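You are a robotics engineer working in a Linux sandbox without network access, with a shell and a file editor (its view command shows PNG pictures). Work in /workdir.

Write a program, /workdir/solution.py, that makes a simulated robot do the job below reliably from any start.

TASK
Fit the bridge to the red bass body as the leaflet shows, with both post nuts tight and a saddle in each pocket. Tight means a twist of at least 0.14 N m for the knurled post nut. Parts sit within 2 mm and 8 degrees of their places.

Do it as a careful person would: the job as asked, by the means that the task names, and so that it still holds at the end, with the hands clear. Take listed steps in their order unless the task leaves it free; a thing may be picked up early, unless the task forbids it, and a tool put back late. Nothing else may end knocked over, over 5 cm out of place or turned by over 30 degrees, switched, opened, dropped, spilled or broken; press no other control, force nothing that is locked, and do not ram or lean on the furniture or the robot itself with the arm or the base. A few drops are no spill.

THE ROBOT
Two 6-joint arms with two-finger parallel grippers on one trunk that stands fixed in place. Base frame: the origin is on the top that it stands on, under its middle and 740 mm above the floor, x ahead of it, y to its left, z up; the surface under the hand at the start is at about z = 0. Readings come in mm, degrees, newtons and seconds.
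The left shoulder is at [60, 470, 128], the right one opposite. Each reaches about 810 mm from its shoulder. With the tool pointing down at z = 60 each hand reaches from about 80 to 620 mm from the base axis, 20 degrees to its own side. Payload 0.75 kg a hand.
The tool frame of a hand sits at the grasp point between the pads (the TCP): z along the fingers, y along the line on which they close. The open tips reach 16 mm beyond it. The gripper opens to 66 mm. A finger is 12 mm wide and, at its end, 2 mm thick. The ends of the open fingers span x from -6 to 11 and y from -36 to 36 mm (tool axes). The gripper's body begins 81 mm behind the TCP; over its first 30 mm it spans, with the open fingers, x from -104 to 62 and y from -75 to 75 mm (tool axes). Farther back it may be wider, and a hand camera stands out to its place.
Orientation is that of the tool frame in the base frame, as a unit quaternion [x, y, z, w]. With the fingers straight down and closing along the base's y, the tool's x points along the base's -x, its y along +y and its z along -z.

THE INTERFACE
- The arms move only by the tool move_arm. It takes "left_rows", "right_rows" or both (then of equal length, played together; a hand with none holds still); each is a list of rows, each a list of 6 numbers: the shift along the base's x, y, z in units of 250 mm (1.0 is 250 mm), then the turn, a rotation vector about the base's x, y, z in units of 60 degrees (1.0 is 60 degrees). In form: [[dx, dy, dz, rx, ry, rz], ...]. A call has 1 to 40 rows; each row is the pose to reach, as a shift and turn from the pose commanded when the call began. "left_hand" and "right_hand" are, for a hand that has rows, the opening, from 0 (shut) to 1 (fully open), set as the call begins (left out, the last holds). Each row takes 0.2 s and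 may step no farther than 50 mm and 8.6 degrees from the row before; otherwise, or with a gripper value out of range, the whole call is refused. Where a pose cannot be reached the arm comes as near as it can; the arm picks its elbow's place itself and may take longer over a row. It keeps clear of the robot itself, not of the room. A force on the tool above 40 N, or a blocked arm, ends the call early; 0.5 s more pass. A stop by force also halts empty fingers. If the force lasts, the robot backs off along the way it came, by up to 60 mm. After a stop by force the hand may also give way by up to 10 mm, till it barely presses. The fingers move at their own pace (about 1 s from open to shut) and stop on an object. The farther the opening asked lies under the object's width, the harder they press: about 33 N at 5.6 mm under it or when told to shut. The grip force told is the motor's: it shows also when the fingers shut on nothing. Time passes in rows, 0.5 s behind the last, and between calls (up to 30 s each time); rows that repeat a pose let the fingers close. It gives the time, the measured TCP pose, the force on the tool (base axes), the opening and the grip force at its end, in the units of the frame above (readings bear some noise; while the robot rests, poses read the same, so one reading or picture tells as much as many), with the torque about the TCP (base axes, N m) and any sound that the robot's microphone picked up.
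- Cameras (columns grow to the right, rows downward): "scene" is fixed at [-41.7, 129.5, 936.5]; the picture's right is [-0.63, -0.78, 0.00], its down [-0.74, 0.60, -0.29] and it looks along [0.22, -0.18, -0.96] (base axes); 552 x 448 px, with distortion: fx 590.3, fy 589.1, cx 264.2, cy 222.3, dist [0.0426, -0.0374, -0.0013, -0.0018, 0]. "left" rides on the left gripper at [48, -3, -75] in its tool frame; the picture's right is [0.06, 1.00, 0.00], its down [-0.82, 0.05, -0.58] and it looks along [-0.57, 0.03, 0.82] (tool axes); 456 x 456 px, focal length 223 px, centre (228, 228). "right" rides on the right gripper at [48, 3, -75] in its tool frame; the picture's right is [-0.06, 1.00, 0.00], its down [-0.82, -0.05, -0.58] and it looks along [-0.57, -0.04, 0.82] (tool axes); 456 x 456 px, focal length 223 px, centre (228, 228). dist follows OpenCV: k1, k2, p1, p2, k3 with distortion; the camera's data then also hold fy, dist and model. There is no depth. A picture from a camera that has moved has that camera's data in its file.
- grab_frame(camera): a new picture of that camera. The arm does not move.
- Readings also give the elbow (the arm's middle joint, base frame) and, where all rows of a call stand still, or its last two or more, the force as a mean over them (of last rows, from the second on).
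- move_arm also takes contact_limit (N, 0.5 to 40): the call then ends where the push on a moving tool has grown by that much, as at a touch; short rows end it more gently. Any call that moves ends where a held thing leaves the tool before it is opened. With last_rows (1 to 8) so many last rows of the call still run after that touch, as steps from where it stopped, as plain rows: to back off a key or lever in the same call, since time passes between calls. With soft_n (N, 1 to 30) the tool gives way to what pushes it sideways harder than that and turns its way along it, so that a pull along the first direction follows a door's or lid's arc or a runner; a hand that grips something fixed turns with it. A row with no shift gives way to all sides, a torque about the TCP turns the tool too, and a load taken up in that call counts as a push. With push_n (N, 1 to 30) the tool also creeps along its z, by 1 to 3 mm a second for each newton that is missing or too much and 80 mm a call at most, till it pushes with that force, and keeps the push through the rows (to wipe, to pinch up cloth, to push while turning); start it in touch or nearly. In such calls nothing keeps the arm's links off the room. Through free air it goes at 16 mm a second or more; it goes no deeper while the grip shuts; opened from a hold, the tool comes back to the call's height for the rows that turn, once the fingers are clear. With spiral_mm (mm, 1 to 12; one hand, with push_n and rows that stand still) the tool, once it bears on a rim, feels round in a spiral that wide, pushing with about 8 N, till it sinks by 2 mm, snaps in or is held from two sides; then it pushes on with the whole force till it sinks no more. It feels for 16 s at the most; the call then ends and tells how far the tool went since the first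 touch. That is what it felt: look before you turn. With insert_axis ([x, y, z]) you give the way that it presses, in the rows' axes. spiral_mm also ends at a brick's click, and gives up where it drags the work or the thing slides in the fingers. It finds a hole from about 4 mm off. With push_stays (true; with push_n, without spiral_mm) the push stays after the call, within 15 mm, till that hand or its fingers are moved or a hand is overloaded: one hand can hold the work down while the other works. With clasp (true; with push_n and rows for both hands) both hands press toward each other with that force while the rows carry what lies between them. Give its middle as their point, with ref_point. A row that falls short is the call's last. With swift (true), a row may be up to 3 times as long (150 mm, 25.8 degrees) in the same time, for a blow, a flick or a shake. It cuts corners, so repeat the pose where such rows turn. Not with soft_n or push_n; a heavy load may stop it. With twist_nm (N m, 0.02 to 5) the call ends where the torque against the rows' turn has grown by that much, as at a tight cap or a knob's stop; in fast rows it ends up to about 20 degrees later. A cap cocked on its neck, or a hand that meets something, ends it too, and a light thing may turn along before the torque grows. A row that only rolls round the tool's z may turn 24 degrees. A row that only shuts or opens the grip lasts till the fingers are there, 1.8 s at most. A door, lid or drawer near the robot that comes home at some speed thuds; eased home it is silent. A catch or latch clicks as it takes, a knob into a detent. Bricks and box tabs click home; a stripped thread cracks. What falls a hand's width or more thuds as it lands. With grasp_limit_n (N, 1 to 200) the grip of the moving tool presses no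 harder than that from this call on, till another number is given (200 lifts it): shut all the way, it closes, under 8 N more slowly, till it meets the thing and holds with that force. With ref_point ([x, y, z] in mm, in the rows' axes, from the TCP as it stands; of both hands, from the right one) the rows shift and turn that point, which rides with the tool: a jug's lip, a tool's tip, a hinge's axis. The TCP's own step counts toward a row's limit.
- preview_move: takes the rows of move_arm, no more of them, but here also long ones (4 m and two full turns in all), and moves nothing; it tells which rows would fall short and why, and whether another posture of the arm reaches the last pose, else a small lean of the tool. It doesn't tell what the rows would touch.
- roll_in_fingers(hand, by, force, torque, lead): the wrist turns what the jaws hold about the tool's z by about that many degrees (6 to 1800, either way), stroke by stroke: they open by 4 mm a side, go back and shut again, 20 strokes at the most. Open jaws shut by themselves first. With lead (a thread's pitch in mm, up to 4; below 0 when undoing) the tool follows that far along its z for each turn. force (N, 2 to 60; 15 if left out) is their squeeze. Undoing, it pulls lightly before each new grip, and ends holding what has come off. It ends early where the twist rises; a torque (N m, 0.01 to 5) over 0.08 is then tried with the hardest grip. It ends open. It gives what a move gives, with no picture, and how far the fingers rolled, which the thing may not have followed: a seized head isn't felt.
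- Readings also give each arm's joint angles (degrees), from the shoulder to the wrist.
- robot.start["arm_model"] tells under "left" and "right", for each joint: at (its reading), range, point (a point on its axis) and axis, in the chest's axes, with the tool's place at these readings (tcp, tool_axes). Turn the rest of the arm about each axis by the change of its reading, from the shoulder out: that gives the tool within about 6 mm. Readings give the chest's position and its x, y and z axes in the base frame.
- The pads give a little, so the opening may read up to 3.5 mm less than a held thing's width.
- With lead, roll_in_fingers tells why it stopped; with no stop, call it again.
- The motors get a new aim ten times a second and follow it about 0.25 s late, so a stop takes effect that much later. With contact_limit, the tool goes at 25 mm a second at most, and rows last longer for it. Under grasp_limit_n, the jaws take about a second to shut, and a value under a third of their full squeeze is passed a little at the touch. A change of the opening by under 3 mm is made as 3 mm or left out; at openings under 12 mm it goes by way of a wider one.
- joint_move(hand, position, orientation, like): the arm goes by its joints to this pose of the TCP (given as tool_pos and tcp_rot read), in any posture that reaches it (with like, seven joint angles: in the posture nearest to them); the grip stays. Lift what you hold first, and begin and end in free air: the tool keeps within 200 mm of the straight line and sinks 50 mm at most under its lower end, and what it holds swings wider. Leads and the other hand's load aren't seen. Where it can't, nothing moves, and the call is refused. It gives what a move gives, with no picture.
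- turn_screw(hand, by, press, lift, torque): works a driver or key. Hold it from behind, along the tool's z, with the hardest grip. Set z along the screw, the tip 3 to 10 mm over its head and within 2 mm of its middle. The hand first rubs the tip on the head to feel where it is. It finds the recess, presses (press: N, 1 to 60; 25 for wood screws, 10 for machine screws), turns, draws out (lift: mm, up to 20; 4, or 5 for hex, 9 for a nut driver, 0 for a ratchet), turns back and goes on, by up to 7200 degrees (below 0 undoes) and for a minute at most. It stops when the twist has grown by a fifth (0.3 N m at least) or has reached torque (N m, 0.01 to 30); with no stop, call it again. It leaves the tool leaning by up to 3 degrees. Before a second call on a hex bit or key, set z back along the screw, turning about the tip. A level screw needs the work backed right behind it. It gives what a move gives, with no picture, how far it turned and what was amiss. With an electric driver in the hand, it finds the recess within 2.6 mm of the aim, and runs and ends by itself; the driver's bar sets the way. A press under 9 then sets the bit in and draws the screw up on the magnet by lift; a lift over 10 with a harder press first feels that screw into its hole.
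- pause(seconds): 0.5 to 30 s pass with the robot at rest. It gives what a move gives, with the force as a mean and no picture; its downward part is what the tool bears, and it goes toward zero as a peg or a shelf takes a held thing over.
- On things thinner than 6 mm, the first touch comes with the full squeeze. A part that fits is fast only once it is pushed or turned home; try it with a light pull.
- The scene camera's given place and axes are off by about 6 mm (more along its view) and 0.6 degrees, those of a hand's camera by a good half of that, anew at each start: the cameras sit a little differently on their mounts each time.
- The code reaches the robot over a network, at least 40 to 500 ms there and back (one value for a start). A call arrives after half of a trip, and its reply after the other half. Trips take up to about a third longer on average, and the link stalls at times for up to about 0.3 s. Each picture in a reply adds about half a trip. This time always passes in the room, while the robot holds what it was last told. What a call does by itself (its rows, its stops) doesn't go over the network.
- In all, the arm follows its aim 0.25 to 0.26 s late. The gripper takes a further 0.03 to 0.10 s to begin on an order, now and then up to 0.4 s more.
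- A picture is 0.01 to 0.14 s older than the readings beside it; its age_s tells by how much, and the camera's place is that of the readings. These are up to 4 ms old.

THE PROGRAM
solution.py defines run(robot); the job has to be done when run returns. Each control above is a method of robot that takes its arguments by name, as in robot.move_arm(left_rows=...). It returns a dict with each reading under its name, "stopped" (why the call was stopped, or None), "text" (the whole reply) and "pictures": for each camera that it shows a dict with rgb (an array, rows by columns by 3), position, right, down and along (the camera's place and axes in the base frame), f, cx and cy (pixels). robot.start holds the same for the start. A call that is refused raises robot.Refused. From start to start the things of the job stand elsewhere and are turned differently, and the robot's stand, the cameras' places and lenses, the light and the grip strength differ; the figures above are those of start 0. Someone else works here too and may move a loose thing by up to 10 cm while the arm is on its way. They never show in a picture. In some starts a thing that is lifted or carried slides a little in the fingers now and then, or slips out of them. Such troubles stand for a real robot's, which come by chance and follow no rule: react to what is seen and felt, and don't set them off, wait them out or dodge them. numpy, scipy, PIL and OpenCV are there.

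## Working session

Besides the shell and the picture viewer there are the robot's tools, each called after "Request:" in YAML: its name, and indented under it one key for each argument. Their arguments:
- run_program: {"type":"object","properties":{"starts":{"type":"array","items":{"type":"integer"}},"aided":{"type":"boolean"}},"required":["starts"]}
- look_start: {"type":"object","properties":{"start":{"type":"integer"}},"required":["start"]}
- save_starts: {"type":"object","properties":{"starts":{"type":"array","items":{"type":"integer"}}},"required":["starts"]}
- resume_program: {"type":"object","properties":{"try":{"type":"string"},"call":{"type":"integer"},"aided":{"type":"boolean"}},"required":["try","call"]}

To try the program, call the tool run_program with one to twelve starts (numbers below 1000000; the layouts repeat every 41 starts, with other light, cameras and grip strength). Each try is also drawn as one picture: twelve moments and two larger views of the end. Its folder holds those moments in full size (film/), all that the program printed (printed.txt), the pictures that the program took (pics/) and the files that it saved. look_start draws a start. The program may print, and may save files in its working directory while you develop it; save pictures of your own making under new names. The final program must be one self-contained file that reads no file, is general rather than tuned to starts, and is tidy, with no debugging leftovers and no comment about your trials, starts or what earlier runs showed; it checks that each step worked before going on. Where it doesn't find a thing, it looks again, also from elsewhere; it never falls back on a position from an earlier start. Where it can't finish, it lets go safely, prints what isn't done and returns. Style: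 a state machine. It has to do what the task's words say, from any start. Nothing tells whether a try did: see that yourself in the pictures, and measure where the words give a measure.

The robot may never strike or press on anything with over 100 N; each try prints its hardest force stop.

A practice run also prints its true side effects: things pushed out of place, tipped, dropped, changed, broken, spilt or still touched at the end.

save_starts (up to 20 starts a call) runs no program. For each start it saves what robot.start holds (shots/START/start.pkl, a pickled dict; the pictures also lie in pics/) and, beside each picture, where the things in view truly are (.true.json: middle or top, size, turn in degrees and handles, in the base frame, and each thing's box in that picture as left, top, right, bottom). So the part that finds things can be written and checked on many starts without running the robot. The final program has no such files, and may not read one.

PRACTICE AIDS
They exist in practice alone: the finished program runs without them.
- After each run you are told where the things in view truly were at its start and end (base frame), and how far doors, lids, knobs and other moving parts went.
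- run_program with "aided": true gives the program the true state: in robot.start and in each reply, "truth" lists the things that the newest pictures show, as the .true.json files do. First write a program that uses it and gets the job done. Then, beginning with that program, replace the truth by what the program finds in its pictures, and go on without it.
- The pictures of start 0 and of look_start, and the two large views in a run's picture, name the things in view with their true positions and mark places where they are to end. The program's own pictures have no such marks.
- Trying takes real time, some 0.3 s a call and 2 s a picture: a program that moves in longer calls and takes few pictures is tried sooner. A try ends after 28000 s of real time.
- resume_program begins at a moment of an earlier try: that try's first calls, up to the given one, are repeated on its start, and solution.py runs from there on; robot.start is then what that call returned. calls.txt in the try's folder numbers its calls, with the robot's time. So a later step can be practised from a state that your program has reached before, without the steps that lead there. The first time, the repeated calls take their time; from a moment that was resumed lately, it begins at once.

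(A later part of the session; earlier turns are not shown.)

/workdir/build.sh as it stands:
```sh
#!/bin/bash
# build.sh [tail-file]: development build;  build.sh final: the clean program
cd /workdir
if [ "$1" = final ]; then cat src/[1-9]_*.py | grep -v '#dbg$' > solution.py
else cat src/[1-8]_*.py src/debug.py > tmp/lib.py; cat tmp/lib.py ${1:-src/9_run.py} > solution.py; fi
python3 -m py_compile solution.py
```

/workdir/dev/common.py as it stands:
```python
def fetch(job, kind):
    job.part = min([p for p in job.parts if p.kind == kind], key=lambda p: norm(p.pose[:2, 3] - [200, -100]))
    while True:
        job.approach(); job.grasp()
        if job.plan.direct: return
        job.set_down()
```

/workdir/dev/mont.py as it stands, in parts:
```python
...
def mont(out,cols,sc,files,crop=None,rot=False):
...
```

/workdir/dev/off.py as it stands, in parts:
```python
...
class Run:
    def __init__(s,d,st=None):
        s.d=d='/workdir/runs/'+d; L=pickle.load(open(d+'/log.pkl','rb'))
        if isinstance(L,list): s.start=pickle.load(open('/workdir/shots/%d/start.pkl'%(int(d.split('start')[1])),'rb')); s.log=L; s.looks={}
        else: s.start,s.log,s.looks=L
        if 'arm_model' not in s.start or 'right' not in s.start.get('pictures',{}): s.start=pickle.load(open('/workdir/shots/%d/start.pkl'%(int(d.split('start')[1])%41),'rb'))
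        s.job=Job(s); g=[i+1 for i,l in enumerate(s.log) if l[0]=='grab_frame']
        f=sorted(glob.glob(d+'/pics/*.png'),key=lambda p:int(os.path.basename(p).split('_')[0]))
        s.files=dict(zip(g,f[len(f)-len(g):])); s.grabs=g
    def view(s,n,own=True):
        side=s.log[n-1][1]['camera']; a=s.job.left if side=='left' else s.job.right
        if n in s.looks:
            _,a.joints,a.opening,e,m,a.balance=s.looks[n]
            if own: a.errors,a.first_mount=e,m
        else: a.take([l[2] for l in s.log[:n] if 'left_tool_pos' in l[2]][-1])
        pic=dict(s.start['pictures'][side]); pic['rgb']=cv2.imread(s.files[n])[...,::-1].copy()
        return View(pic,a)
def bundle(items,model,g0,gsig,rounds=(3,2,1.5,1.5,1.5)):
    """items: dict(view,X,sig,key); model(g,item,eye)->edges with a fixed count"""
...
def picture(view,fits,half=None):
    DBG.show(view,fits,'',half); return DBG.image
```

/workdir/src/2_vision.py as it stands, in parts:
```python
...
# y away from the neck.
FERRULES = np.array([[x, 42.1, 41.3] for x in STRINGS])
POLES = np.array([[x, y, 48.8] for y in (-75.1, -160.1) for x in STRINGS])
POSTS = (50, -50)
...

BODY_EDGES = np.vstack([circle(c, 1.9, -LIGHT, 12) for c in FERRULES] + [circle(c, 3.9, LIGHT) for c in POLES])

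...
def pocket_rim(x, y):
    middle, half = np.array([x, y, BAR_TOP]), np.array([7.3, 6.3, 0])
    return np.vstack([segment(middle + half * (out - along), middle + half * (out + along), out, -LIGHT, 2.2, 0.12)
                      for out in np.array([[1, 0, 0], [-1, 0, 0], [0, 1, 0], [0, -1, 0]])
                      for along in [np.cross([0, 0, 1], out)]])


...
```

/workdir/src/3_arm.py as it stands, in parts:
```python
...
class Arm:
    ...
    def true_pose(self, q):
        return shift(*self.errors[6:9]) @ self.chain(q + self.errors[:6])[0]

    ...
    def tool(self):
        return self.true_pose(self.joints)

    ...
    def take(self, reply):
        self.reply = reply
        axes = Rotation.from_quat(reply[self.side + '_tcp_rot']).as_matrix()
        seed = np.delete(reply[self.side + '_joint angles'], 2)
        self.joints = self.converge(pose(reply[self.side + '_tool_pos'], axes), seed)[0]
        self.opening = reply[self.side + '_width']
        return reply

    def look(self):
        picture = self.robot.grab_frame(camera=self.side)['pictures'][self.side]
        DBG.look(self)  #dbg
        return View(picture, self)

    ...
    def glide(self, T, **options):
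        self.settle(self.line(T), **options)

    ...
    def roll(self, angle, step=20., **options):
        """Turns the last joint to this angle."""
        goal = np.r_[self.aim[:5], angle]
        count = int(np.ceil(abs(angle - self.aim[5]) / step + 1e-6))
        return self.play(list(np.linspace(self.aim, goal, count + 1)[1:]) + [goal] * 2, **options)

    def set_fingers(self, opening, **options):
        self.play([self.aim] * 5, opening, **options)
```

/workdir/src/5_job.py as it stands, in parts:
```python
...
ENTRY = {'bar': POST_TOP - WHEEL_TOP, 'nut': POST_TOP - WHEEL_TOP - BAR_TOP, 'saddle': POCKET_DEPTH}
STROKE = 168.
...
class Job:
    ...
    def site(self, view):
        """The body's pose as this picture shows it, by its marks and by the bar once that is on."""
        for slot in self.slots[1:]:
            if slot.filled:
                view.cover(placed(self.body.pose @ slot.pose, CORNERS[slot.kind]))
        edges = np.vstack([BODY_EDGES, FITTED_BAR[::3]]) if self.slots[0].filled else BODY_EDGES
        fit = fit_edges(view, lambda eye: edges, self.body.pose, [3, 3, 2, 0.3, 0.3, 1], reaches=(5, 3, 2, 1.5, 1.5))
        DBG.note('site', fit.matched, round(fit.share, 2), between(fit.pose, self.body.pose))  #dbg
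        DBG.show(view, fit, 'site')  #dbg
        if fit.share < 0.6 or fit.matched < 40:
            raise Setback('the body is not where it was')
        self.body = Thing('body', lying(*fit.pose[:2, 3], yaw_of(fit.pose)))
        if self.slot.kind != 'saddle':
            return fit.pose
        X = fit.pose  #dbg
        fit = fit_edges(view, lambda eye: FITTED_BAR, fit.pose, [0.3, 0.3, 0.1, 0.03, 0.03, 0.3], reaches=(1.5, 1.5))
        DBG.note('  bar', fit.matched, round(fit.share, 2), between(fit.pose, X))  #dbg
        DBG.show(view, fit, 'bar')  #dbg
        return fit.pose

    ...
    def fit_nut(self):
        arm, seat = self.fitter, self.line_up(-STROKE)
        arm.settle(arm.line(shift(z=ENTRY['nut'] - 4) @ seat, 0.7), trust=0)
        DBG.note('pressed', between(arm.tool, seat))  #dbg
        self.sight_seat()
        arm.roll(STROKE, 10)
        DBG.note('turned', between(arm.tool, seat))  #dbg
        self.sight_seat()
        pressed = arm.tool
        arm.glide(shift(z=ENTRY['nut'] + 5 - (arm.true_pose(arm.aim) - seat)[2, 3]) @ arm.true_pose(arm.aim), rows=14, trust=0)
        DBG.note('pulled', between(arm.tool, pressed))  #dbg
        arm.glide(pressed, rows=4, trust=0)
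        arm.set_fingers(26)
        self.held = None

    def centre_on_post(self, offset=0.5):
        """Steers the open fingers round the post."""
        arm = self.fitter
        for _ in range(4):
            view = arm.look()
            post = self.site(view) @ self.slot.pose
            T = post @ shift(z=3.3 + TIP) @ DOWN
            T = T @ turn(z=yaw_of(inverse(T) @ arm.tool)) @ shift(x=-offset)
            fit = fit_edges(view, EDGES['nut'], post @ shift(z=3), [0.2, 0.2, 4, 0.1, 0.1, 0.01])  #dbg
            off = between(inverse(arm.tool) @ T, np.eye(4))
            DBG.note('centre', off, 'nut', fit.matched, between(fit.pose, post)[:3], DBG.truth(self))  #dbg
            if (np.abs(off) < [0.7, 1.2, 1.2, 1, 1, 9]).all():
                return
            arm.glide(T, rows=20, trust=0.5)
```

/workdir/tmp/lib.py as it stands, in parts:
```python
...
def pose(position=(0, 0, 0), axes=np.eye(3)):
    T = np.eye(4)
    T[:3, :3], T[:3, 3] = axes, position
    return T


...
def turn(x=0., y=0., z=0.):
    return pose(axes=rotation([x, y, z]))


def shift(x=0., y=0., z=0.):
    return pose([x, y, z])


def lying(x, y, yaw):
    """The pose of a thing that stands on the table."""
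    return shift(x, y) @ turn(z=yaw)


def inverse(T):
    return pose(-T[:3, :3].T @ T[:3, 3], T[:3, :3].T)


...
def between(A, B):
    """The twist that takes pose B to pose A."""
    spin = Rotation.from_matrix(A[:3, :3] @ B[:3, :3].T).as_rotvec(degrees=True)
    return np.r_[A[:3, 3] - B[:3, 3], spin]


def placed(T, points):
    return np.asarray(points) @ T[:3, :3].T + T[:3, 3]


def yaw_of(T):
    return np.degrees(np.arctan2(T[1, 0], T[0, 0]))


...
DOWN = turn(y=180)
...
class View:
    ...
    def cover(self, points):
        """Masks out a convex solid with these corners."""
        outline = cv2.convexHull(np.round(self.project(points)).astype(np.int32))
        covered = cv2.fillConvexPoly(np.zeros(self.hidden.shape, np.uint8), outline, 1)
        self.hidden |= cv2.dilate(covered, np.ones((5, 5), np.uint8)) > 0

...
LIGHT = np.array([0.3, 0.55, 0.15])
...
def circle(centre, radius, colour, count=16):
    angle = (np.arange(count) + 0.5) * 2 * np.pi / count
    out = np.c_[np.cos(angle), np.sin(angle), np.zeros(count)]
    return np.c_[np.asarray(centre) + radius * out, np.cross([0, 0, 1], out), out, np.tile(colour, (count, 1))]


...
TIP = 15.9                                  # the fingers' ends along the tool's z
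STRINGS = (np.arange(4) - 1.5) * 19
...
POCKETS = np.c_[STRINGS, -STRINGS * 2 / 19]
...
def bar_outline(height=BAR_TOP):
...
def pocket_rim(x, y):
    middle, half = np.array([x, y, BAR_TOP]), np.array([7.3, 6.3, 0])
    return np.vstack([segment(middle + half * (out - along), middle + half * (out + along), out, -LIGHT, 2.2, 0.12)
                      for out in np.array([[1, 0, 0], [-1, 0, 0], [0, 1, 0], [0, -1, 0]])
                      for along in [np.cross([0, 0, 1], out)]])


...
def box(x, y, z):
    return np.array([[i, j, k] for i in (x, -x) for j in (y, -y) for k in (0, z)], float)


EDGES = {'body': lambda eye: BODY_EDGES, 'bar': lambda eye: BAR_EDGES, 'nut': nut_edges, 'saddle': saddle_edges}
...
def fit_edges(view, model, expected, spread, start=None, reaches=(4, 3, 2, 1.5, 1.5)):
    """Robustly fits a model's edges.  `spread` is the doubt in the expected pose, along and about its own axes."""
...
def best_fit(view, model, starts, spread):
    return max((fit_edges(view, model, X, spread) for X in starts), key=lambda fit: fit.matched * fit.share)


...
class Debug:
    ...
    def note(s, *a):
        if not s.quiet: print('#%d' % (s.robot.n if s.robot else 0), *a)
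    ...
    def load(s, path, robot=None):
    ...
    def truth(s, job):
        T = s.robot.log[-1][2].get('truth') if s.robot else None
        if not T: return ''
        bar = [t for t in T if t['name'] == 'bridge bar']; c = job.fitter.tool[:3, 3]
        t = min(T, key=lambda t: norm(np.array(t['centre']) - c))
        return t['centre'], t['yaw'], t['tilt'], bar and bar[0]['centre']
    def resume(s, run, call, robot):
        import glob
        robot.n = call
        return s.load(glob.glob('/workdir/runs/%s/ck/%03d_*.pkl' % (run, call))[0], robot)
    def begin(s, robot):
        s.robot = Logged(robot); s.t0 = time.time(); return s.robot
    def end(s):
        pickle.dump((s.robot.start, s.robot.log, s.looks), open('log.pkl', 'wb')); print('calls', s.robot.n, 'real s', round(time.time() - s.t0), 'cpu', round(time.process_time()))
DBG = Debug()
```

View /workdir/tmp/a.png

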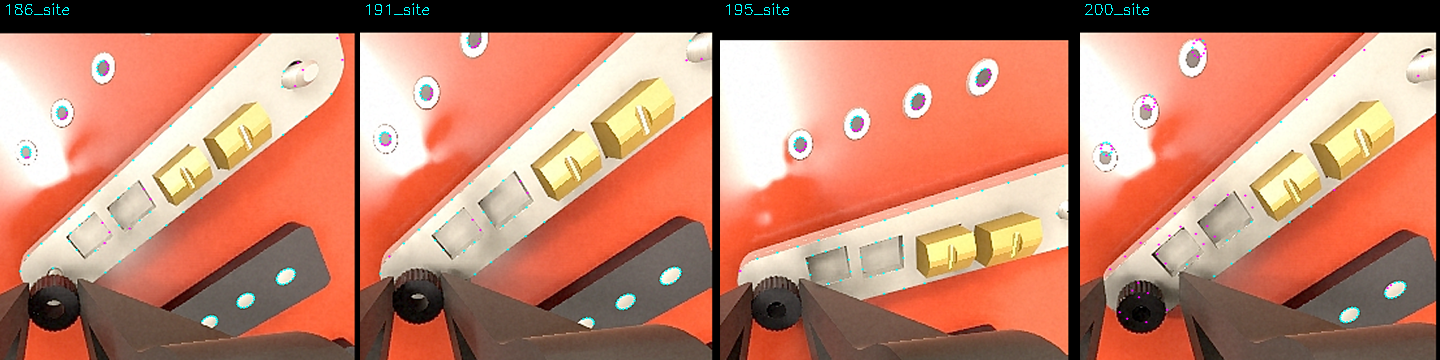

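```bash
cd /workdir && cat > tmp/q.py <<'E'
exec(open('dev/off.py').read())
def model(g,it,eye):
    fy,fz,fr,p1,pz,pr,p2,w,L,a,b,hr,R=g
    E=[circle([x,fy,fz],fr,-LIGHT,12) for x in STRINGS]+[circle([x,y,pz],pr,LIGHT) for y in(p1,p2) for x in STRINGS]
    B=bar_outline(57.).copy(); B[:,1]+=B[:,7]*(w-14); B[:,0]+=B[:,6]*(L-63); E.append(B)
    for p in POCKETS:
        P=pocket_rim(*p); P[:,2]=57; P[:,0]+=P[:,6]*(a-7.3); P[:,1]+=P[:,7]*(b-6.3); E.append(P)
    return np.vstack(E)
g0=[42.1,41.3,1.9,-75.1,48.8,3.9,-160.1,14,63,7.3,6.3,3.2,4]; al=[]
for d,off,B0 in(('012_start0',0,(280,-89.5)),('012_start4',0,(282,-90)),('013_start0',87,(279.5,-89.5)),('017_start0',0,(280,-89.5)),('017_start23',0,None),('018_start23',166,None),('019_start23',166,None)):
    r=Run(d); items=[]; L=open(r.d+'/printed.txt').read().split('\n')
    ck=sorted(glob.glob(('/workdir/runs/017_start23' if B0 is None else r.d)+'/ck/*'))[0]; B=DBG.load(ck).body.pose
    r.looks={k-off:v for k,v in r.looks.items()}
    first=True
    for i,l in enumerate(L):
        if ' site ' not in l: continue
        n=int(l.split()[0][1:])-off
        if d[:3]=='012' and i<len(L)-4: continue
        if d[:3]=='017' and ' bar ' not in L[i+1]: continue
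        v=r.view(n); m=model(g0,0,0)
        if ' in hand' in L[i-1]:
            at=np.array(L[i-1].split('at [')[1].split(']')[0].split(),float); v.cover(placed(v.tool@shift(*at)@DOWN,box(9,9,15)))
        if 'start23' in d and (off or n>120): 
            for p in POCKETS[2 if off else 3:]: v.cover(placed(B@shift(*p,53),box(9,8,15)))
        f=max((fit_edges(v,lambda e:m,B,[5,5,2,.3,.3,1],B@shift(x,y)) for x in(-4,0,3) for y in(-3,0,3)),key=lambda f:f.matched)
        if f.share>.7: items.append(dict(view=v,X=pose(f.pose[:3,3],lying(0,0,yaw_of(f.pose))[:3,:3]),sig=[2,2,2,.3,.3,1],key=(d,n)))
    print(d,len(items)); g,x=bundle(items,model,g0,[.5,1,.3,.5,1,.3,.5,.2,.2,.2,.2,.1,.1]); al+=items
g,x=bundle(al,model,g0,[.5,1,.3,.5,1,.3,.5,.2,.2,.2,.2,.1,.1]); print(np.array(list(x.values())).mean(0),np.array(list(x.values())).std(0))
mont('tmp/a.png',3,1,[picture(it['view'],it['fit']) for it in al[::6][:6]])
E
python3 tmp/q.py 2>&1 | grep -v '^sd.*xx' | cut -c1-150
```

```text
012_start0 1
g [  41.7    40.6     2.03  -75.5    48.38    3.98 -160.3    14.04   62.85    7.36    6.38    3.2     4.  ] 
sd [0.14 0.34 0.05 0.16 0.39 0.04 0.33 0.04 0.1  0.05 0.05 0.1  0.1 ] rms 0.14
012_start4 1
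g [  41.73   40.82    2.    -75.32   48.59    4.   -160.17   14.06   62.93    7.37    6.33    3.2     4.  ] 
sd [0.14 0.37 0.05 0.18 0.44 0.05 0.38 0.04 0.1  0.05 0.05 0.1  0.1 ] rms 0.153
Traceback (most recent call last):
  File "/workdir/tmp/q.py", line 11, in <module>
    r=Run(d); items=[]; L=open(r.d+'/printed.txt').read().split('\n')
  File "<string>", line 11, in __init__
  File "<string>", line 785, in __init__
  File "<string>", line 453, in __init__
KeyError: 'left'
```

```bash
cd /workdir && sed -i "s/'right' not in s.start.get('pictures',{})/not {'right','left'}<=set(s.start.get('pictures',{}))/" dev/off.py && python3 tmp/q.py 2>&1 | grep -v '^sd' | cut -c1-150
```

```text
012_start0 1
g [  41.7    40.6     2.03  -75.5    48.38    3.98 -160.3    14.04   62.85    7.36    6.38    3.2     4.  ] 
012_start4 1
g [  41.73   40.82    2.    -75.32   48.59    4.   -160.17   14.06   62.93    7.37    6.33    3.2     4.  ] 
013_start0 5
g [  41.97   40.37    2.07  -75.34   48.62    3.94 -160.1    14.06   62.89    7.44    6.44    3.2     4.  ] 
017_start0 3
g [  41.71   40.96    2.07  -75.37   48.29    3.95 -160.1    13.99   63.14    7.4     6.44    3.2     4.  ] 
017_start23 8
g [  41.66   40.87    2.12  -75.45   48.11    3.94 -160.1    13.96   62.91    7.41    6.41    3.2     4.  ] 
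018_start23 5
g [  41.94   41.14    2.11  -75.32   48.9     3.92 -159.76   14.08   62.95    7.52    6.38    3.2     4.  ] 
019_start23 5
g [  41.64   41.39    2.1   -75.34   48.64    3.95 -160.1    14.     63.1     7.45    6.29    3.2     4.  ] 
g [  41.7    40.9     2.09  -75.41   48.4     3.94 -160.09   14.01   62.93    7.44    6.4     3.2     4.  ] 
[ 0.04  0.24  0.29 -0.01  0.04  0.04] [0.13 0.11 0.14 0.22 0.17 0.07]
```

```bash
cd /workdir && python3 - <<'E'
p='src/2_vision.py'; s=open(p).read()
s=s.replace("[[x, 42.1, 41.3] for","[[x, 41.7, 40.9] for").replace("[[x, y, 48.8] for y in (-75.1, -160.1)","[[x, y, 48.4] for y in (-75.4, -160.4)")
s=s.replace("circle(c, 1.9, -LIGHT, 12)","circle(c, 2.05, -LIGHT, 12)").replace("circle(c, 3.9, LIGHT)","circle(c, 3.95, LIGHT)").replace("[7.3, 6.3, 0]","[7.4, 6.4, 0]")
open(p,'w').write(s)
p='src/5_job.py'; s=open(p).read()
s=s.replace('''        fit = fit_edges(view, lambda eye: edges, self.body.pose, [3, 3, 2, 0.3, 0.3, 1], reaches=(5, 3, 2, 1.5, 1.5))
''','''        fits = []
        for x, y in sorted(np.mgrid[-8:9:4, -8:9:4].reshape(2, -1).T.tolist(), key=norm):
            fits.append(fit_edges(view, lambda eye: edges, self.body.pose @ shift(x, y), [3, 3, 1.5, 0.3, 0.3, 1.5],
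                                  reaches=(6, 4, 3, 2, 1.5, 1.5)))
            if fits[-1].share > 0.8:
                break
        fit = max(fits, key=lambda fit: fit.matched)
''')
s=s.replace("shift(z=ENTRY['nut'] + 5 - (arm.true_pose(arm.aim) - seat)[2, 3])","shift(z=4.5 + (pressed - arm.true_pose(arm.aim))[2, 3])")
open(p,'w').write(s)
E
./build.sh dev/x3.py
```

```text
(no output)
```

Request:
resume_program:
  try: "017_start23"
  call: 166
  aided: true

```text
start 23: the program crashed; ended at 690 s after 25 calls; force stops 0; side effects: none; picture: runs/020_start23/film.png
truly, at the start (base frame, mm): bridge bar middle [271.0, 72.0, 5.0], turned -59.0 degrees; brass saddle middle [24.0, 95.0, 8.0], turned -175.0 degrees; brass saddle middle [371.0, 88.0, 8.0], turned 116.0 degrees; brass saddle middle [74.0, 43.0, 8.0], turned 112.0 degrees; brass saddle middle [357.0, 151.0, 8.0], turned -154.0 degrees; knurled post nut middle [172.0, 39.0, 5.0], turned -12.0 degrees; knurled post nut middle [144.0, 146.0, 5.0], turned 169.0 degrees; wound coil middle [328.0, 260.0, 6.0], turned -93.0 degrees; wound coil middle [268.0, 260.0, 6.0], turned -88.0 degrees; bridge leaflet middle [551.0, -80.0, 133.0], turned -90.0 degrees; red bass body middle [283.0, -224.0, 32.0], turned -90.0 degrees; pole piece middle [201.0, 209.0, 19.0], turned 90.0 degrees; pole piece middle [201.0, 243.0, 19.0], turned 90.0 degrees; pole piece middle [201.0, 277.0, 19.0], turned 90.0 degrees; pole piece middle [201.0, 311.0, 19.0], turned 90.0 degrees; pole piece middle [165.0, 209.0, 19.0], turned 90.0 degrees
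truly, at the end (base frame, mm): bridge bar middle [283.0, -89.0, 52.0], turned 90.0 degrees; brass saddle middle [24.0, 95.0, 8.0], turned -175.0 degrees; brass saddle middle [293.0, -90.0, 60.0], turned 90.0 degrees; brass saddle middle [312.0, -92.0, 60.0], turned 90.0 degrees; brass saddle middle [357.0, 151.0, 8.0], turned -154.0 degrees; knurled post nut middle [233.0, -89.0, 67.0], turned -118.0 degrees; knurled post nut middle [144.0, 146.0, 5.0], turned 169.0 degrees; red bass body middle [283.0, -224.0, 32.0], turned -90.0 degrees; pickup leaflet middle [542.0, 450.0, 133.0], turned -90.0 degrees; pole piece middle [201.0, 311.0, 19.0], turned 90.0 degrees; bridge leaflet middle [551.0, -80.0, 133.0], turned -90.0 degrees; pole piece middle [201.0, 209.0, 19.0], turned 90.0 degrees; pole piece middle [165.0, 209.0, 19.0], turned 90.0 degrees; wound coil middle [328.0, 260.0, 6.0], turned -93.0 degrees; pole piece middle [201.0, 277.0, 19.0], turned 90.0 degrees; wound coil middle [268.0, 260.0, 6.0], turned -88.0 degrees
 -88.0, 83.0], -143.0, 1, [283.0, -89.0, 52.0])
#184   land [ 0.89  2.12  0.56  0.29 -0.24 -0.11]
#185   land [ 0.05 -0.73 -0.52 -0.24  0.02  0.25]
#186 in hand 44 0.9 change [-0.44  0.02  0.94  0.01  0.11  0.  ] at [ 0.96 -0.14 23.56] width 16.5
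#186 site 113 0.97 [ 0.38  0.04  0.67 -0.41  0.1   0.05]
#186 part from place [  -0.61   -1.24    9.35    0.79   -0.44 -128.38] truth ([233.0, -90.0, 71.0], -143.0, 0, [283.0, -89.0, 52.0])
#187 pressed [ 1.82  1.89  5.83  0.72 -0.43 -0.11]
#188 in hand 35 0.74 change [-3.49 -0.03  0.63  0.01 -0.72 -0.  ] at [-2.53 -0.18 24.19] width 16.2
#188 site 103 0.93 [ 0.13  0.58  0.92  0.03  0.03 -0.09]
#188 part from place [  -0.28   -0.73    4.99    0.79    0.48 -128.74] truth ([233.0, -89.0, 68.0], -143.0, 0, [283.0, -89.0, 52.0])
#189 turned [ 0.76  1.42  4.99  0.26  0.29 24.83]
#190 in hand 48 1.0 change [ 0.96  0.02  0.36 -0.02  0.54  0.  ] at [-1.57 -0.16 24.55] width 16.2
#190 site 85 0.94 [-0.12 -0.25  0.55 -0.04 -0.05  0.05]
#190 part from place [  -0.2    -0.84    4.26    0.41    0.66 -103.85] truth ([233.0, -89.0, 67.0], -118.0, 0, [283.0, -89.0, 52.0])
   #191 move_arm {} stopped: stopped in row 4 (right hand): the held thing left the tool; the commanded pose is now the measured one | right joints allow a turn about the tool's z of: [0.0, -340.0] stopped in row 4 (right hand): the held thing left the tool; the commanded pose is now the measured one
calls 191 real s 83 cpu 4
Traceback (most recent call last):
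  File "solution.py", line 1286, in run
    job.slot = job.slots[2]; fetch(job, 'nut'); job.fit_nut()
                                                ~~~~~~~~~~~^^
  File "solution.py", line 1165, in fit_nut
    arm.glide(shift(z=4.5 + (pressed - arm.true_pose(arm.aim))[2, 3]) @ arm.true_pose(arm.aim), rows=14, trust=0)
    ~~~~~~~~~^^^^^^^^^^^^^^^^^^^^^^^^^^^^^^^^^^^^^^^^^^^^^^^^^^^^^^^^^^^^^^^^^^^^^^^^^^^^^^^^^^^^^^^^^^^^^^^^^^^^
  File "solution.py", line 604, in glide
    self.settle(self.line(T), **options)
    ~~~~~~~~~~~^^^^^^^^^^^^^^^^^^^^^^^^^
  File "solution.py", line 598, in settle
    raise Setback('the arm was stopped: ' + str(stopped))
<run_path>.Setback: the arm was stopped: stopped in row 4 (right hand): the held thing left the tool; the commanded pose is now the measured one
```

```bash
cd /workdir && grep -v -e land -e measure -e plan -e 'in hand' -e site -e 'stopped: None' runs/020_start23/printed.txt | head -n -18 | sed 's/, \[2[0-9.]*, -[0-9.]*, 52.0\])//' | cut -c1-160
```

```text
#176 grasp off [ 0.46  0.39  0.62  0.09 -0.04  0.13]
#182 part from place [  -0.93    1.57   21.69    1.77    1.01 -128.48] truth ([232.0, -88.0, 83.0], -143.0, 1
#186 part from place [  -0.61   -1.24    9.35    0.79   -0.44 -128.38] truth ([233.0, -90.0, 71.0], -143.0, 0
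#187 pressed [ 1.82  1.89  5.83  0.72 -0.43 -0.11]
#188 part from place [  -0.28   -0.73    4.99    0.79    0.48 -128.74] truth ([233.0, -89.0, 68.0], -143.0, 0
#189 turned [ 0.76  1.42  4.99  0.26  0.29 24.83]
```

```bash
cd /workdir && grep 'in hand' runs/020_start23/printed.txt | cut -c1-160; python3 - <<'E'
p='src/5_job.py'; s=open(p).read()
i=s.index("        pressed = arm.tool\n"); j=s.index("        arm.set_fingers(26)\n")
s=s[:i]+s[j:]
open(p,'w').write(s)
E
./build.sh dev/x3.py
```

```text
#179 in hand 40 0.83 change [ 0.   -0.13  0.35 -0.2  -0.25 -0.  ] at [ 0.95 -0.16 19.88] width 16.5
#182 in hand 44 0.9 change [ 0.45 -0.    2.74  0.2   1.22 -0.  ] at [ 1.4  -0.16 22.62] width 16.5
#186 in hand 44 0.9 change [-0.44  0.02  0.94  0.01  0.11  0.  ] at [ 0.96 -0.14 23.56] width 16.5
#188 in hand 35 0.74 change [-3.49 -0.03  0.63  0.01 -0.72 -0.  ] at [-2.53 -0.18 24.19] width 16.2
#190 in hand 48 1.0 change [ 0.96  0.02  0.36 -0.02  0.54  0.  ] at [-1.57 -0.16 24.55] width 16.2
```

Request:
resume_program:
  try: "017_start23"
  call: 166
  aided: true

```text
start 23: the program ran to its end; ended at 924 s after 110 calls; force stops 0; side effects: none; picture: runs/021_start23/film.png
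truly, at the start (base frame, mm): bridge bar middle [271.0, 72.0, 5.0], turned -59.0 degrees; brass saddle middle [24.0, 95.0, 8.0], turned -175.0 degrees; brass saddle middle [371.0, 88.0, 8.0], turned 116.0 degrees; brass saddle middle [74.0, 43.0, 8.0], turned 112.0 degrees; brass saddle middle [357.0, 151.0, 8.0], turned -154.0 degrees; knurled post nut middle [172.0, 39.0, 5.0], turned -12.0 degrees; knurled post nut middle [144.0, 146.0, 5.0], turned 169.0 degrees; wound coil middle [328.0, 260.0, 6.0], turned -93.0 degrees; wound coil middle [268.0, 260.0, 6.0], turned -88.0 degrees; bridge leaflet middle [551.0, -80.0, 133.0], turned -90.0 degrees; red bass body middle [283.0, -224.0, 32.0], turned -90.0 degrees; pole piece middle [201.0, 209.0, 19.0], turned 90.0 degrees; pole piece middle [201.0, 243.0, 19.0], turned 90.0 degrees; pole piece middle [201.0, 277.0, 19.0], turned 90.0 degrees; pole piece middle [201.0, 311.0, 19.0], turned 90.0 degrees; pole piece middle [165.0, 209.0, 19.0], turned 90.0 degrees
truly, at the end (base frame, mm): bridge bar middle [282.0, -90.0, 52.0], turned 90.0 degrees; brass saddle middle [24.0, 95.0, 8.0], turned -175.0 degrees; brass saddle middle [291.0, -91.0, 60.0], turned 90.0 degrees; brass saddle middle [310.0, -92.0, 60.0], turned 90.0 degrees; brass saddle middle [357.0, 151.0, 8.0], turned -154.0 degrees; knurled post nut middle [232.0, -90.0, 62.0], turned -149.0 degrees; knurled post nut middle [144.0, 146.0, 5.0], turned 169.0 degrees; pole piece middle [201.0, 209.0, 19.0], turned 90.0 degrees; pole piece middle [165.0, 209.0, 19.0], turned 90.0 degrees; wound coil middle [328.0, 260.0, 6.0], turned -93.0 degrees; wound coil middle [268.0, 260.0, 6.0], turned -88.0 degrees; pole piece middle [201.0, 243.0,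 19.0], turned 90.0 degrees; pole piece middle [165.0, 243.0, 19.0], turned 90.0 degrees; pole piece middle [201.0, 277.0, 19.0], turned 90.0 degrees; red bass body middle [282.0, -224.0, 32.0], turned -90.0 degrees; bridge leaflet middle [551.0, -80.0, 133.0], turned -90.0 degrees
)]
#253 step torque 0.15 q6 3.0 lag 1.14 tool [ 0.55  1.74  4.42 -0.17 -0.67] w 16.8 33.1 [([232.0, -90.0, 62.0], -149.0)]
#254 step torque 0.14 q6 4.5 lag 0.63 tool [ 0.55  1.74  4.33 -0.15 -0.71] w 16.8 33.4 [([232.0, -90.0, 62.0], -149.0)]
#255 step torque 0.17 q6 4.8 lag 1.38 tool [ 0.63  1.73  4.41 -0.03 -0.71] w 16.8 33.0 [([232.0, -90.0, 62.0], -149.0)]
#256 step torque 0.11 q6 6.2 lag 0.89 tool [ 0.72  1.73  4.31 -0.01 -0.74] w 16.8 33.5 [([232.0, -90.0, 62.0], -149.0)]
#257 step torque 0.1 q6 7.2 lag 0.92 tool [ 0.74  1.75  4.33 -0.12 -0.77] w 16.8 33.1 [([232.0, -90.0, 62.0], -149.0)]
#258 step torque 0.14 q6 8.4 lag 0.73 tool [ 0.74  1.75  4.33 -0.1  -0.8 ] w 16.8 32.8 [([232.0, -90.0, 62.0], -149.0)]
#259 step torque 0.07 q6 9.4 lag 0.71 tool [ 0.84  1.75  4.33 -0.09 -0.83] w 16.8 33.0 [([232.0, -90.0, 62.0], -149.0)]
#260 step torque 0.05 q6 13.8 lag 0.35 tool [ 1.25  1.65  4.54 -0.15 -0.82] w 16.5 33.4 [([232.0, -90.0, 62.0], -149.0)]
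#261 step torque 0.14 q6 17.3 lag 0.78 tool [ 1.44  1.68  4.56 -0.1  -1.02] w 16.5 32.7 [([232.0, -90.0, 62.0], -149.0)]
#262 step torque 0.22 q6 21.1 lag 1.06 tool [ 1.27  1.29  4.59 -0.28 -0.99] w 16.5 33.0 [([232.0, -90.0, 62.0], -149.0)]
#263 step torque 0.23 q6 24.6 lag 1.5 tool [ 1.48  1.19  4.6  -0.34 -0.96] w 16.5 33.1 [([232.0, -90.0, 62.0], -149.0)]
#264 open torque -0.05 q6 26.3 lag -0.13 tool [ 1.19  1.49  4.6  -0.31 -1.  ] w 26.5 0.0 [([232.0, -90.0, 62.0], -149.0)]
#265 site 126 0.94 [-0.26 -0.22  1.11  0.31 -0.16  0.1 ]
#265 centre [ 2.68 -0.72  0.3  -0.76  0.5  -0.  ] nut 51 [ 0.02  0.06 -0.17] ([232.0, -90.0, 62.0], -149.0, 0, [282.0, -90.0, 52.0])
#267 site 127 0.93 [-0.17 -0.03  0.83  0.36 -0.09 -0.09]
#267 centre [ 0.07 -0.69 -1.36 -0.73  0.18 -0.  ] nut 56 [ 0.06 -0.05 -0.21] ([232.0, -90.0, 62.0], -149.0, 0, [282.0, -90.0, 52.0])
#269 site 126 0.91 [ 0.02 -0.41  0.89  0.22 -0.1  -0.04]
#269 centre [-1.06 -0.22 -1.08 -0.49 -0.18  0.  ] nut 57 [ 0.03  0.02 -0.16] ([232.0, -90.0, 62.0], -149.0, 0, [282.0, -90.0, 52.0])
#271 site 128 0.93 [-0.01  0.4   0.91  0.26 -0.11  0.09]
#271 centre [ 0.29 -0.83 -0.05 -0.11  0.02 -0.  ] nut 55 [ 0.05  0.02 -0.23] ([232.0, -90.0, 62.0], -149.0, 0, [282.0, -90.0, 52.0])
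[ 0.69  0.58 -1.09 -0.17  0.03  0.25]
[-0.05  3.07  0.25 -0.46 -0.04  0.25] [-0.53  0.35  0.85  0.77 -0.33  0.14] [ 0.    0.41  0.44 -0.04  0.01  0.  ]
[ 3.01  0.38  1.71 -0.23 -0.22  0.05] [-0.48 -0.02  1.82  0.88 -0.86  0.32] [ 0.    1.43  0.44 -0.04  0.01  0.  ]
calls 276 real s 278 cpu 8
```

```bash
cd /workdir && grep -v -e land -e measure -e plan -e 'in hand' -e site -e 'stopped: None' runs/021_start23/printed.txt | head -n -18 | sed 's/, \[2[0-9.]*, -[0-9.]*, 52.0\])//' | cut -c1-160
```

```text
#174 grasp off [-0.82 -0.67  0.02  0.    0.09 -0.22]
#180 part from place [  -0.12   -0.78   24.46    0.64    0.58 -128.04] truth ([233.0, -90.0, 86.0], -143.0, 1
#185 part from place [   0.95    0.89    9.61    3.23    1.31 -128.06] truth ([234.0, -89.0, 71.0], -146.0, 5
#186 pressed [ 0.55  0.56  7.    0.43 -0.27 -0.31]
#187 part from place [  -0.08   -0.36    4.95    1.64    1.09 -128.16] truth ([234.0, -89.0, 67.0], -142.0, 0
#188 turned [-0.15  0.81  6.26  0.2   0.1  24.06]
#189 part from place [   0.12   -0.9     3.58    0.52    0.66 -103.75] truth ([234.0, -89.0, 67.0], -117.0, 0
#192 centre [-1.48  0.93  7.22  0.53 -0.16 -0.  ] nut 56 [-0.01 -0.25  4.31] ([234.0, -89.0, 67.0], -117.0, 0
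#194 centre [ 0.36  0.04 -1.14 -0.02  0.24 -0.  ] nut 58 [ 0.02 -0.23  4.55] ([234.0, -89.0, 67.0], -117.0, 0
#195 shut torque 0.02 q6 -168.2 lag 0.05 tool [-0.07 -1.13  3.3   0.18  0.48] w 16.5 33.3 [([234.0, -89.0, 67.0], -117.0)]
#196 turned torque 0.02 q6 167.5 lag 0.46 tool [-0.34 -1.18  2.59 -0.42  0.29] w 16.5 32.6 [([233.0, -89.0, 66.0], -91.0)]
#199 centre [-1.64  0.75 -1.34  0.01 -0.01 -0.  ] nut 53 [ 0.04 -0.21  3.62] ([233.0, -89.0, 66.0], -91.0, 0
#201 centre [-0.55  0.16 -1.18 -0.02 -0.15  0.  ] nut 54 [-0.   -0.2   3.53] ([233.0, -89.0, 66.0], -91.0, 0
#202 shut torque -0.02 q6 -168.2 lag 0.13 tool [ 0.14 -0.82  3.62  0.18  0.34] w 16.8 33.5 [([233.0, -89.0, 66.0], -91.0)]
#203 turned torque 0.0 q6 167.9 lag 0.14 tool [-0.53 -0.94  3.02 -0.14  0.17] w 16.5 32.3 [([232.0, -90.0, 65.0], -64.0)]
#206 centre [-1.36  0.89 -0.76 -0.01  0.1  -0.  ] nut 59 [ 0.04 -0.21  2.78] ([232.0, -90.0, 65.0], -64.0, 0
#208 centre [ 0.9   0.43  0.6  -0.09  0.03 -0.  ] nut 57 [-0.01 -0.24  2.7 ] ([232.0, -90.0, 65.0], -64.0, 0
#210 centre [-0.53 -0.03 -0.92 -0.05 -0.06  0.  ] nut 55 [-0.   -0.22  2.64] ([232.0, -90.0, 65.0], -64.0, 0
#211 shut torque -0.03 q6 -167.2 lag 0.0 tool [ 0.29 -0.67  3.61  0.07  0.35] w 16.8 32.8 [([232.0, -90.0, 65.0], -64.0)]
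#212 turned torque -0.01 q6 167.6 lag 0.38 tool [-0.07 -0.48  3.13 -0.27  0.03] w 16.8 32.7 [([232.0, -90.0, 64.0], -37.0)]
#215 centre [-0.98  1.04 -1.96 -0.01  0.08 -0.  ] nut 60 [-0.01 -0.25  1.64] ([232.0, -90.0, 64.0], -37.0, 0
#217 centre [-0.82 -0.61  1.04  0.14  0.07  0.  ] nut 57 [ 0.   -0.22  1.74] ([232.0, -90.0, 64.0], -37.0, 0
#219 centre [ 1.09  1.4  -0.26  0.09  0.04  0.  ] nut 63 [-0.   -0.17  1.88] ([232.0, -90.0, 64.0], -37.0, 0
#221 centre [-0.41 -0.72  1.47  0.07  0.01  0.  ] nut 54 [ 0.04 -0.25  1.78] ([232.0, -90.0, 64.0], -37.0, 0
#223 shut torque -0.01 q6 -167.8 lag 0.04 tool [-0.5  -1.54  4.88  0.05  0.63] w 16.8 32.8 [([232.0, -90.0, 64.0], -36.0)]
#224 turned torque 0.1 q6 167.4 lag 0.59 tool [-0.15 -1.45  4.02 -0.28  0.15] w 16.8 33.2 [([232.0, -90.0, 63.0], -10.0)]
#227 centre [-0.66  0.12 -0.71  0.03  0.03  0.  ] nut 55 [ 0.02 -0.21  0.9 ] ([232.0, -90.0, 63.0], -10.0, 0
#228 shut torque 0.02 q6 -168.1 lag 0.12 tool [ 0.37 -0.38  3.8   0.18  0.48] w 16.8 33.3 [([232.0, -90.0, 63.0], -10.0)]
#229 turned torque 0.11 q6 167.5 lag 0.54 tool [ 0.09 -0.21  3.1  -0.16  0.3 ] w 16.8 32.9 [([232.0, -90.0, 62.0], 14.0)]
#232 centre [-0.72  0.26 -1.32  0.05  0.2   0.  ] nut 48 [ 0.11 -0.22  0.02] ([232.0, -90.0, 62.0], 14.0, 0
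#234 centre [-1.17 -1.7   0.66  0.02  0.05  0.  ] nut 55 [ 0.06 -0.19  0.34] ([232.0, -90.0, 62.0], 14.0, 0
#236 centre [-1.25 -0.11  0.44 -0.06 -0.05  0.  ] nut 54 [ 0.06 -0.18  0.14] ([232.0, -90.0, 62.0], 14.0, 0
#238 centre [ 0.4   0.15  1.26 -0.06 -0.29  0.  ] nut 53 [ 0.09 -0.18  0.35] ([232.0, -90.0, 62.0], 14.0, 0
#240 shut torque 0.01 q6 -168.4 lag 0.07 tool [ 0.14 -0.8   3.93  0.18  0.34] w 16.5 33.2 [([232.0, -90.0, 62.0], 14.0)]
#241 turned torque -0.08 q6 -6.9 lag 0.0 tool [-0.08 -1.24  3.52 -0.28 -0.4 ] w 16.5 33.3 [([232.0, -90.0, 62.0], -148.0)]
#242 open torque -0.03 q6 -7.9 lag 0.98 tool [-0.08 -1.14  3.62 -0.29 -0.38] w 26.5 0.1 [([232.0, -90.0, 62.0], -148.0)]
#244 centre [-1.71  0.16 -0.47 -0.42 -0.05  0.  ] nut 55 [ 0.07  0.05 -0.25] ([232.0, -90.0, 62.0], -148.0, 0
#246 centre [ 0.39  0.93  0.29 -0.09  0.02 -0.  ] nut 50 [ 0.06  0.04 -0.27] ([232.0, -90.0, 62.0], -148.0, 0
#247 shut torque 0.0 q6 -2.3 lag 0.46 tool [ 0.29  1.68  4.34  0.25 -0.51] w 16.8 33.4 [([232.0, -90.0, 62.0], -148.0)]
#248 step torque 0.11 q6 -2.3 lag 1.46 tool [ 0.29  1.68  4.34  0.25 -0.51] w 16.8 33.1 [([232.0, -90.0, 62.0], -148.0)]
#249 step torque 0.21 q6 -1.4 lag 1.5 tool [ 0.33  1.71  4.38  0.02 -0.55] w 16.8 32.5 [([232.0, -90.0, 62.0], -148.0)]
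#250 step torque 0.22 q6 -0.6 lag 1.77 tool [ 0.41  1.7   4.36  0.15 -0.56] w 16.8 32.6 [([232.0, -90.0, 62.0], -148.0)]
#251 step torque 0.16 q6 0.9 lag 1.24 tool [ 0.44  1.72  4.4  -0.07 -0.61] w 16.8 32.8 [([232.0, -90.0, 62.0], -148.0)]
#252 step torque 0.14 q6 1.9 lag 1.25 tool [ 0.44  1.73  4.4  -0.06 -0.64] w 16.8 33.2 [([232.0, -90.0, 62.0], -149.0)]
#253 step torque 0.15 q6 3.0 lag 1.14 tool [ 0.55  1.74  4.42 -0.17 -0.67] w 16.8 33.1 [([232.0, -90.0, 62.0], -149.0)]
#254 step torque 0.14 q6 4.5 lag 0.63 tool [ 0.55  1.74  4.33 -0.15 -0.71] w 16.8 33.4 [([232.0, -90.0, 62.0], -149.0)]
```

```bash
cd /workdir && ls runs/021_start23/ck; cat > dev/x3.py <<'E'
def nuts(r): return [t['yaw'] for t in r.get('truth', []) if t['centre'][2] > 25 and t['name'][:3] in ('knu',)]
def run(robot):
    robot = DBG.begin(robot)
    try:
        job = DBG.resume('021_start23', 246, robot); arm = job.right
        def steps(name, ds, size=1):
            o = []
            for d in ds:
                arm.roll(arm.aim[5] + d, size); o.append('%.1f/%.2f/%.2f/%d' % (arm.joints[5], (arm.aim - arm.joints)[5], arm.reply['right_wrist_torque'][2], nuts(arm.reply)[0]))
            print(name, 'w', arm.opening, between(arm.tool, job.body.pose @ job.slot.pose @ shift(z=TIP) @ DOWN)[:3], ' '.join(o))
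        arm.set_fingers(0)
        steps('back', [-1] * 4 + [-3] * 12)
        steps('forth', [3] * 8 + [2] * 16)
        arm.set_fingers(26); arm.roll(0); job.centre_on_post(2.5); arm.glide(shift(z=-2.5) @ arm.tool, trust=0); arm.set_fingers(0)
        steps('deep', [2] * 14)
        arm.set_fingers(26); arm.roll(0); job.centre_on_post(1.5); arm.set_fingers(0)
        steps('fast', [25], 12)
        arm.set_fingers(26); arm.roll(0); job.centre_on_post(1)
        r = arm.take(robot.roll_in_fingers(hand='right', by=90, lead=1., torque=0.18)); print(nuts(r), between(arm.tool, job.body.pose @ job.slot.pose @ shift(z=TIP) @ DOWN)[:3])
    finally:
        DBG.end()
E
./build.sh dev/x3.py
```

```text
241_stopped.pkl
246_centred.pkl
```

Request:
resume_program:
  try: "021_start23"
  call: 246
  aided: true

```text
start 23: the program crashed; ended at 932 s after 47 calls; force stops 0; side effects: br nut1 is still touched; picture: runs/022_start23/film.png
truly, at the start (base frame, mm): bridge bar middle [271.0, 72.0, 5.0], turned -59.0 degrees; brass saddle middle [24.0, 95.0, 8.0], turned -175.0 degrees; brass saddle middle [371.0, 88.0, 8.0], turned 116.0 degrees; brass saddle middle [74.0, 43.0, 8.0], turned 112.0 degrees; brass saddle middle [357.0, 151.0, 8.0], turned -154.0 degrees; knurled post nut middle [172.0, 39.0, 5.0], turned -12.0 degrees; knurled post nut middle [144.0, 146.0, 5.0], turned 169.0 degrees; wound coil middle [328.0, 260.0, 6.0], turned -93.0 degrees; wound coil middle [268.0, 260.0, 6.0], turned -88.0 degrees; bridge leaflet middle [551.0, -80.0, 133.0], turned -90.0 degrees; red bass body middle [283.0, -224.0, 32.0], turned -90.0 degrees; pole piece middle [201.0, 209.0, 19.0], turned 90.0 degrees; pole piece middle [201.0, 243.0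, 19.0], turned 90.0 degrees; pole piece middle [201.0, 277.0, 19.0], turned 90.0 degrees; pole piece middle [201.0, 311.0, 19.0], turned 90.0 degrees; pole piece middle [165.0, 209.0, 19.0], turned 90.0 degrees
truly, at the end (base frame, mm): bridge bar middle [281.0, -90.0, 52.0], turned 90.0 degrees; brass saddle middle [24.0, 95.0, 8.0], turned -175.0 degrees; brass saddle middle [291.0, -91.0, 60.0], turned 90.0 degrees; brass saddle middle [310.0, -93.0, 60.0], turned 90.0 degrees; brass saddle middle [357.0, 151.0, 8.0], turned -154.0 degrees; knurled post nut middle [231.0, -91.0, 62.0], turned 31.0 degrees; knurled post nut middle [144.0, 146.0, 5.0], turned 169.0 degrees; red bass body middle [282.0, -225.0, 32.0], turned -90.0 degrees; bridge leaflet middle [551.0, -80.0, 133.0], turned -90.0 degrees; pickup leaflet middle [542.0, 450.0, 133.0], turned -90.0 degrees; pole piece middle [201.0, 311.0, 19.0], turned 90.0 degrees; pole piece middle [201.0, 209.0, 19.0], turned 90.0 degrees; pole piece middle [165.0, 209.0, 19.0], turned 90.0 degrees; wound coil middle [328.0, 260.0, 6.0], turned -93.0 degrees; pole piece middle [201.0, 277.0, 19.0], turned 90.0 degrees; wound coil middle [268.0, 260.0, 6.0], turned -88.0 degrees
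back w 15.5 [-2.56  2.73  4.94] 173.2/-176.10/-0.03/43 172.0/-175.92/-0.05/43 171.3/-176.18/-0.07/44 169.9/-175.79/-0.04/44 166.8/-175.66/0.01/46 163.7/-175.62/0.00/49 160.9/-175.79/0.00/52 158.0/-175.91/-0.02/55 154.9/-175.81/-0.04/58 151.7/-175.57/-0.01/61 148.8/-175.67/0.00/63 145.6/-175.49/-0.06/67 142.5/-175.34/-0.01/70 139.5/-175.35/-0.02/73 136.8/-175.65/-0.05/75 133.7/-175.54/-0.04/79
forth w 15.0 [2.51 2.7  4.54] 135.1/-174.01/0.06/77 138.7/-174.57/0.04/75 141.8/-174.67/0.04/72 144.5/-174.34/0.11/69 147.5/-174.37/0.02/67 150.8/-174.62/0.06/63 154.0/-174.88/0.09/60 156.5/-174.38/0.08/58 158.5/-174.37/0.08/56 161.0/-174.91/0.08/54 162.9/-174.74/0.05/52 165.4/-175.25/-0.01/49 166.6/-174.50/0.08/48 169.1/-174.93/0.05/45 171.2/-175.06/0.04/43 173.0/-174.82/0.03/42 174.9/-174.74/0.05/40 175.1/-172.94/0.04/39 175.2/-171.09/0.06/38 175.2/-169.06/0.07/37 175.3/-167.20/0.06/36 175.2/-165.06/0.11/35 175.3/-163.15/0.05/35 175.3/-161.20/0.00/34
#290 site 82 0.92 [-1.31 -0.91  0.65  0.02 -0.01 -0.  ]
#290 centre [-0.17 -6.04  0.12 -5.81 -1.35  0.07] nut 51 [ 0.16 -0.26  0.91] ([231.0, -91.0, 62.0], 62.0, 0, [281.0, -90.0, 52.0])
#293 site 74 0.88 [-0.09 -0.27  0.42 -0.06  0.06  0.01]
#293 centre [-8.12 -7.36 -0.24 -6.31 -2.12  0.12] nut 46 [ 0.09 -0.26  0.97] ([231.0, -91.0, 62.0], 31.0, 0, [281.0, -90.0, 52.0])
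calls 293 real s 115 cpu 2
Traceback (most recent call last):
  File "solution.py", line 1283, in run
    arm.set_fingers(26); arm.roll(0); job.centre_on_post(2.5); arm.glide(shift(z=-2.5) @ arm.tool, trust=0); arm.set_fingers(0)
                                      ~~~~~~~~~~~~~~~~~~^^^^^
  File "solution.py", line 1180, in centre_on_post
    arm.glide(T, rows=20, trust=0.5)
    ~~~~~~~~~^^^^^^^^^^^^^^^^^^^^^^^
  File "solution.py", line 604, in glide
    self.settle(self.line(T), **options)
                ~~~~~~~~~^^^
  File "solution.py", line 587, in line
    raise Setback('a pose is out of reach')
<run_path>.Setback: a pose is out of reach
```

```bash
cd /workdir && grep -e ^back -e ^forth -e ^deep runs/022_start23/printed.txt
```

```text
back w 15.5 [-2.56  2.73  4.94] 173.2/-176.10/-0.03/43 172.0/-175.92/-0.05/43 171.3/-176.18/-0.07/44 169.9/-175.79/-0.04/44 166.8/-175.66/0.01/46 163.7/-175.62/0.00/49 160.9/-175.79/0.00/52 158.0/-175.91/-0.02/55 154.9/-175.81/-0.04/58 151.7/-175.57/-0.01/61 148.8/-175.67/0.00/63 145.6/-175.49/-0.06/67 142.5/-175.34/-0.01/70 139.5/-175.35/-0.02/73 136.8/-175.65/-0.05/75 133.7/-175.54/-0.04/79
forth w 15.0 [2.51 2.7  4.54] 135.1/-174.01/0.06/77 138.7/-174.57/0.04/75 141.8/-174.67/0.04/72 144.5/-174.34/0.11/69 147.5/-174.37/0.02/67 150.8/-174.62/0.06/63 154.0/-174.88/0.09/60 156.5/-174.38/0.08/58 158.5/-174.37/0.08/56 161.0/-174.91/0.08/54 162.9/-174.74/0.05/52 165.4/-175.25/-0.01/49 166.6/-174.50/0.08/48 169.1/-174.93/0.05/45 171.2/-175.06/0.04/43 173.0/-174.82/0.03/42 174.9/-174.74/0.05/40 175.1/-172.94/0.04/39 175.2/-171.09/0.06/38 175.2/-169.06/0.07/37 175.3/-167.20/0.06/36 175.2/-165.06/0.11/35 175.3/-163.15/0.05/35 175.3/-161.20/0.00/34
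```

```bash
cd /workdir && python3 - <<'E'
p='src/5_job.py'; s=open(p).read()
i=s.index("    def centre_on_post")
s=s[:i]+'''    def centre_on_post(self, along=0.7, height=3.):
        """Steers the open fingers round the nut on its post.  Returns the gap between nut and bar."""
        arm = self.fitter
        for attempt in range(5):
            view = arm.look()
            post = self.site(view) @ self.slot.pose
            fit = best_fit(view, EDGES['nut'], [post @ shift(z=z) for z in (0, 3, 6)], [0.2, 0.2, 3, 0.1, 0.1, 0.01])
            T = post @ shift(z=height + TIP) @ DOWN
            T = T @ turn(z=yaw_of(inverse(T) @ arm.tool)) @ shift(x=-along)
            off = between(inverse(arm.tool) @ T, np.eye(4))
            DBG.note('centre', off, 'nut', fit.matched, round(fit.share, 2), between(fit.pose, post)[:3], DBG.truth(self)[1:2])  #dbg
            if (np.abs(off[:5]) < (1 + 0.25 * attempt) * np.array([0.9, 1.4, 1.2, 1, 1])).all():
                break
            arm.glide(T, rows=20, trust=0.4)
        return (fit.pose - post)[2, 3]
'''
open(p,'w').write(s)
E
cat dev/common.py - > dev/x3.py <<'E'
def nuts(r): return [t['yaw'] for t in r.get('truth', []) if t['centre'][2] > 25 and t['name'][:3] in ('knu',)]
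def run(robot):
    robot = DBG.begin(robot)
    try:
        job = DBG.resume('017_start23', 166, robot); arm = job.right
        def steps(name, ds, size=1):
            o = []
            for d in ds:
                arm.roll(arm.aim[5] + d, size); o.append('%.1f/%.2f/%.2f/%d' % (arm.joints[5], (arm.aim - arm.joints)[5], arm.reply['right_wrist_torque'][2], nuts(arm.reply)[0]))
            print(name, 'w', arm.opening, between(arm.tool, job.body.pose @ job.slot.pose @ shift(z=TIP) @ DOWN)[:3], ' '.join(o))
        job.slot = job.slots[2]; fetch(job, 'nut'); job.fit_nut()
        for k in range(10):
            arm.roll(-STROKE); gap = job.centre_on_post(); arm.set_fingers(0)
            stopped = arm.roll(STROKE, 20 if gap > 1.2 else 10, twist_nm=0.1); print('E stroke', arm.joints[5], nuts(arm.reply))
            arm.set_fingers(26)
            if stopped: break
        arm.roll(0); job.centre_on_post(2); arm.set_fingers(0)
        steps('E back', [-1] * 4 + [-3] * 8)
        steps('E forth', [3] * 7 + [2] * 14)
        arm.set_fingers(26); arm.roll(0); job.centre_on_post(2.5, 1.2); arm.set_fingers(0)
        steps('E deep', [2] * 14)
        arm.set_fingers(26); arm.roll(0); job.centre_on_post(1.5, 2); arm.set_fingers(0)
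        steps('E fast', [25], 12)
        arm.set_fingers(26); arm.roll(0); job.centre_on_post(1)
        r = arm.take(robot.roll_in_fingers(hand='right', by=90, lead=1., torque=0.18)); print('E', nuts(r), between(arm.tool, job.body.pose @ job.slot.pose @ shift(z=TIP) @ DOWN)[:3])
    finally:
        DBG.end()
E
./build.sh dev/x3.py
```

```text
(no output)
```

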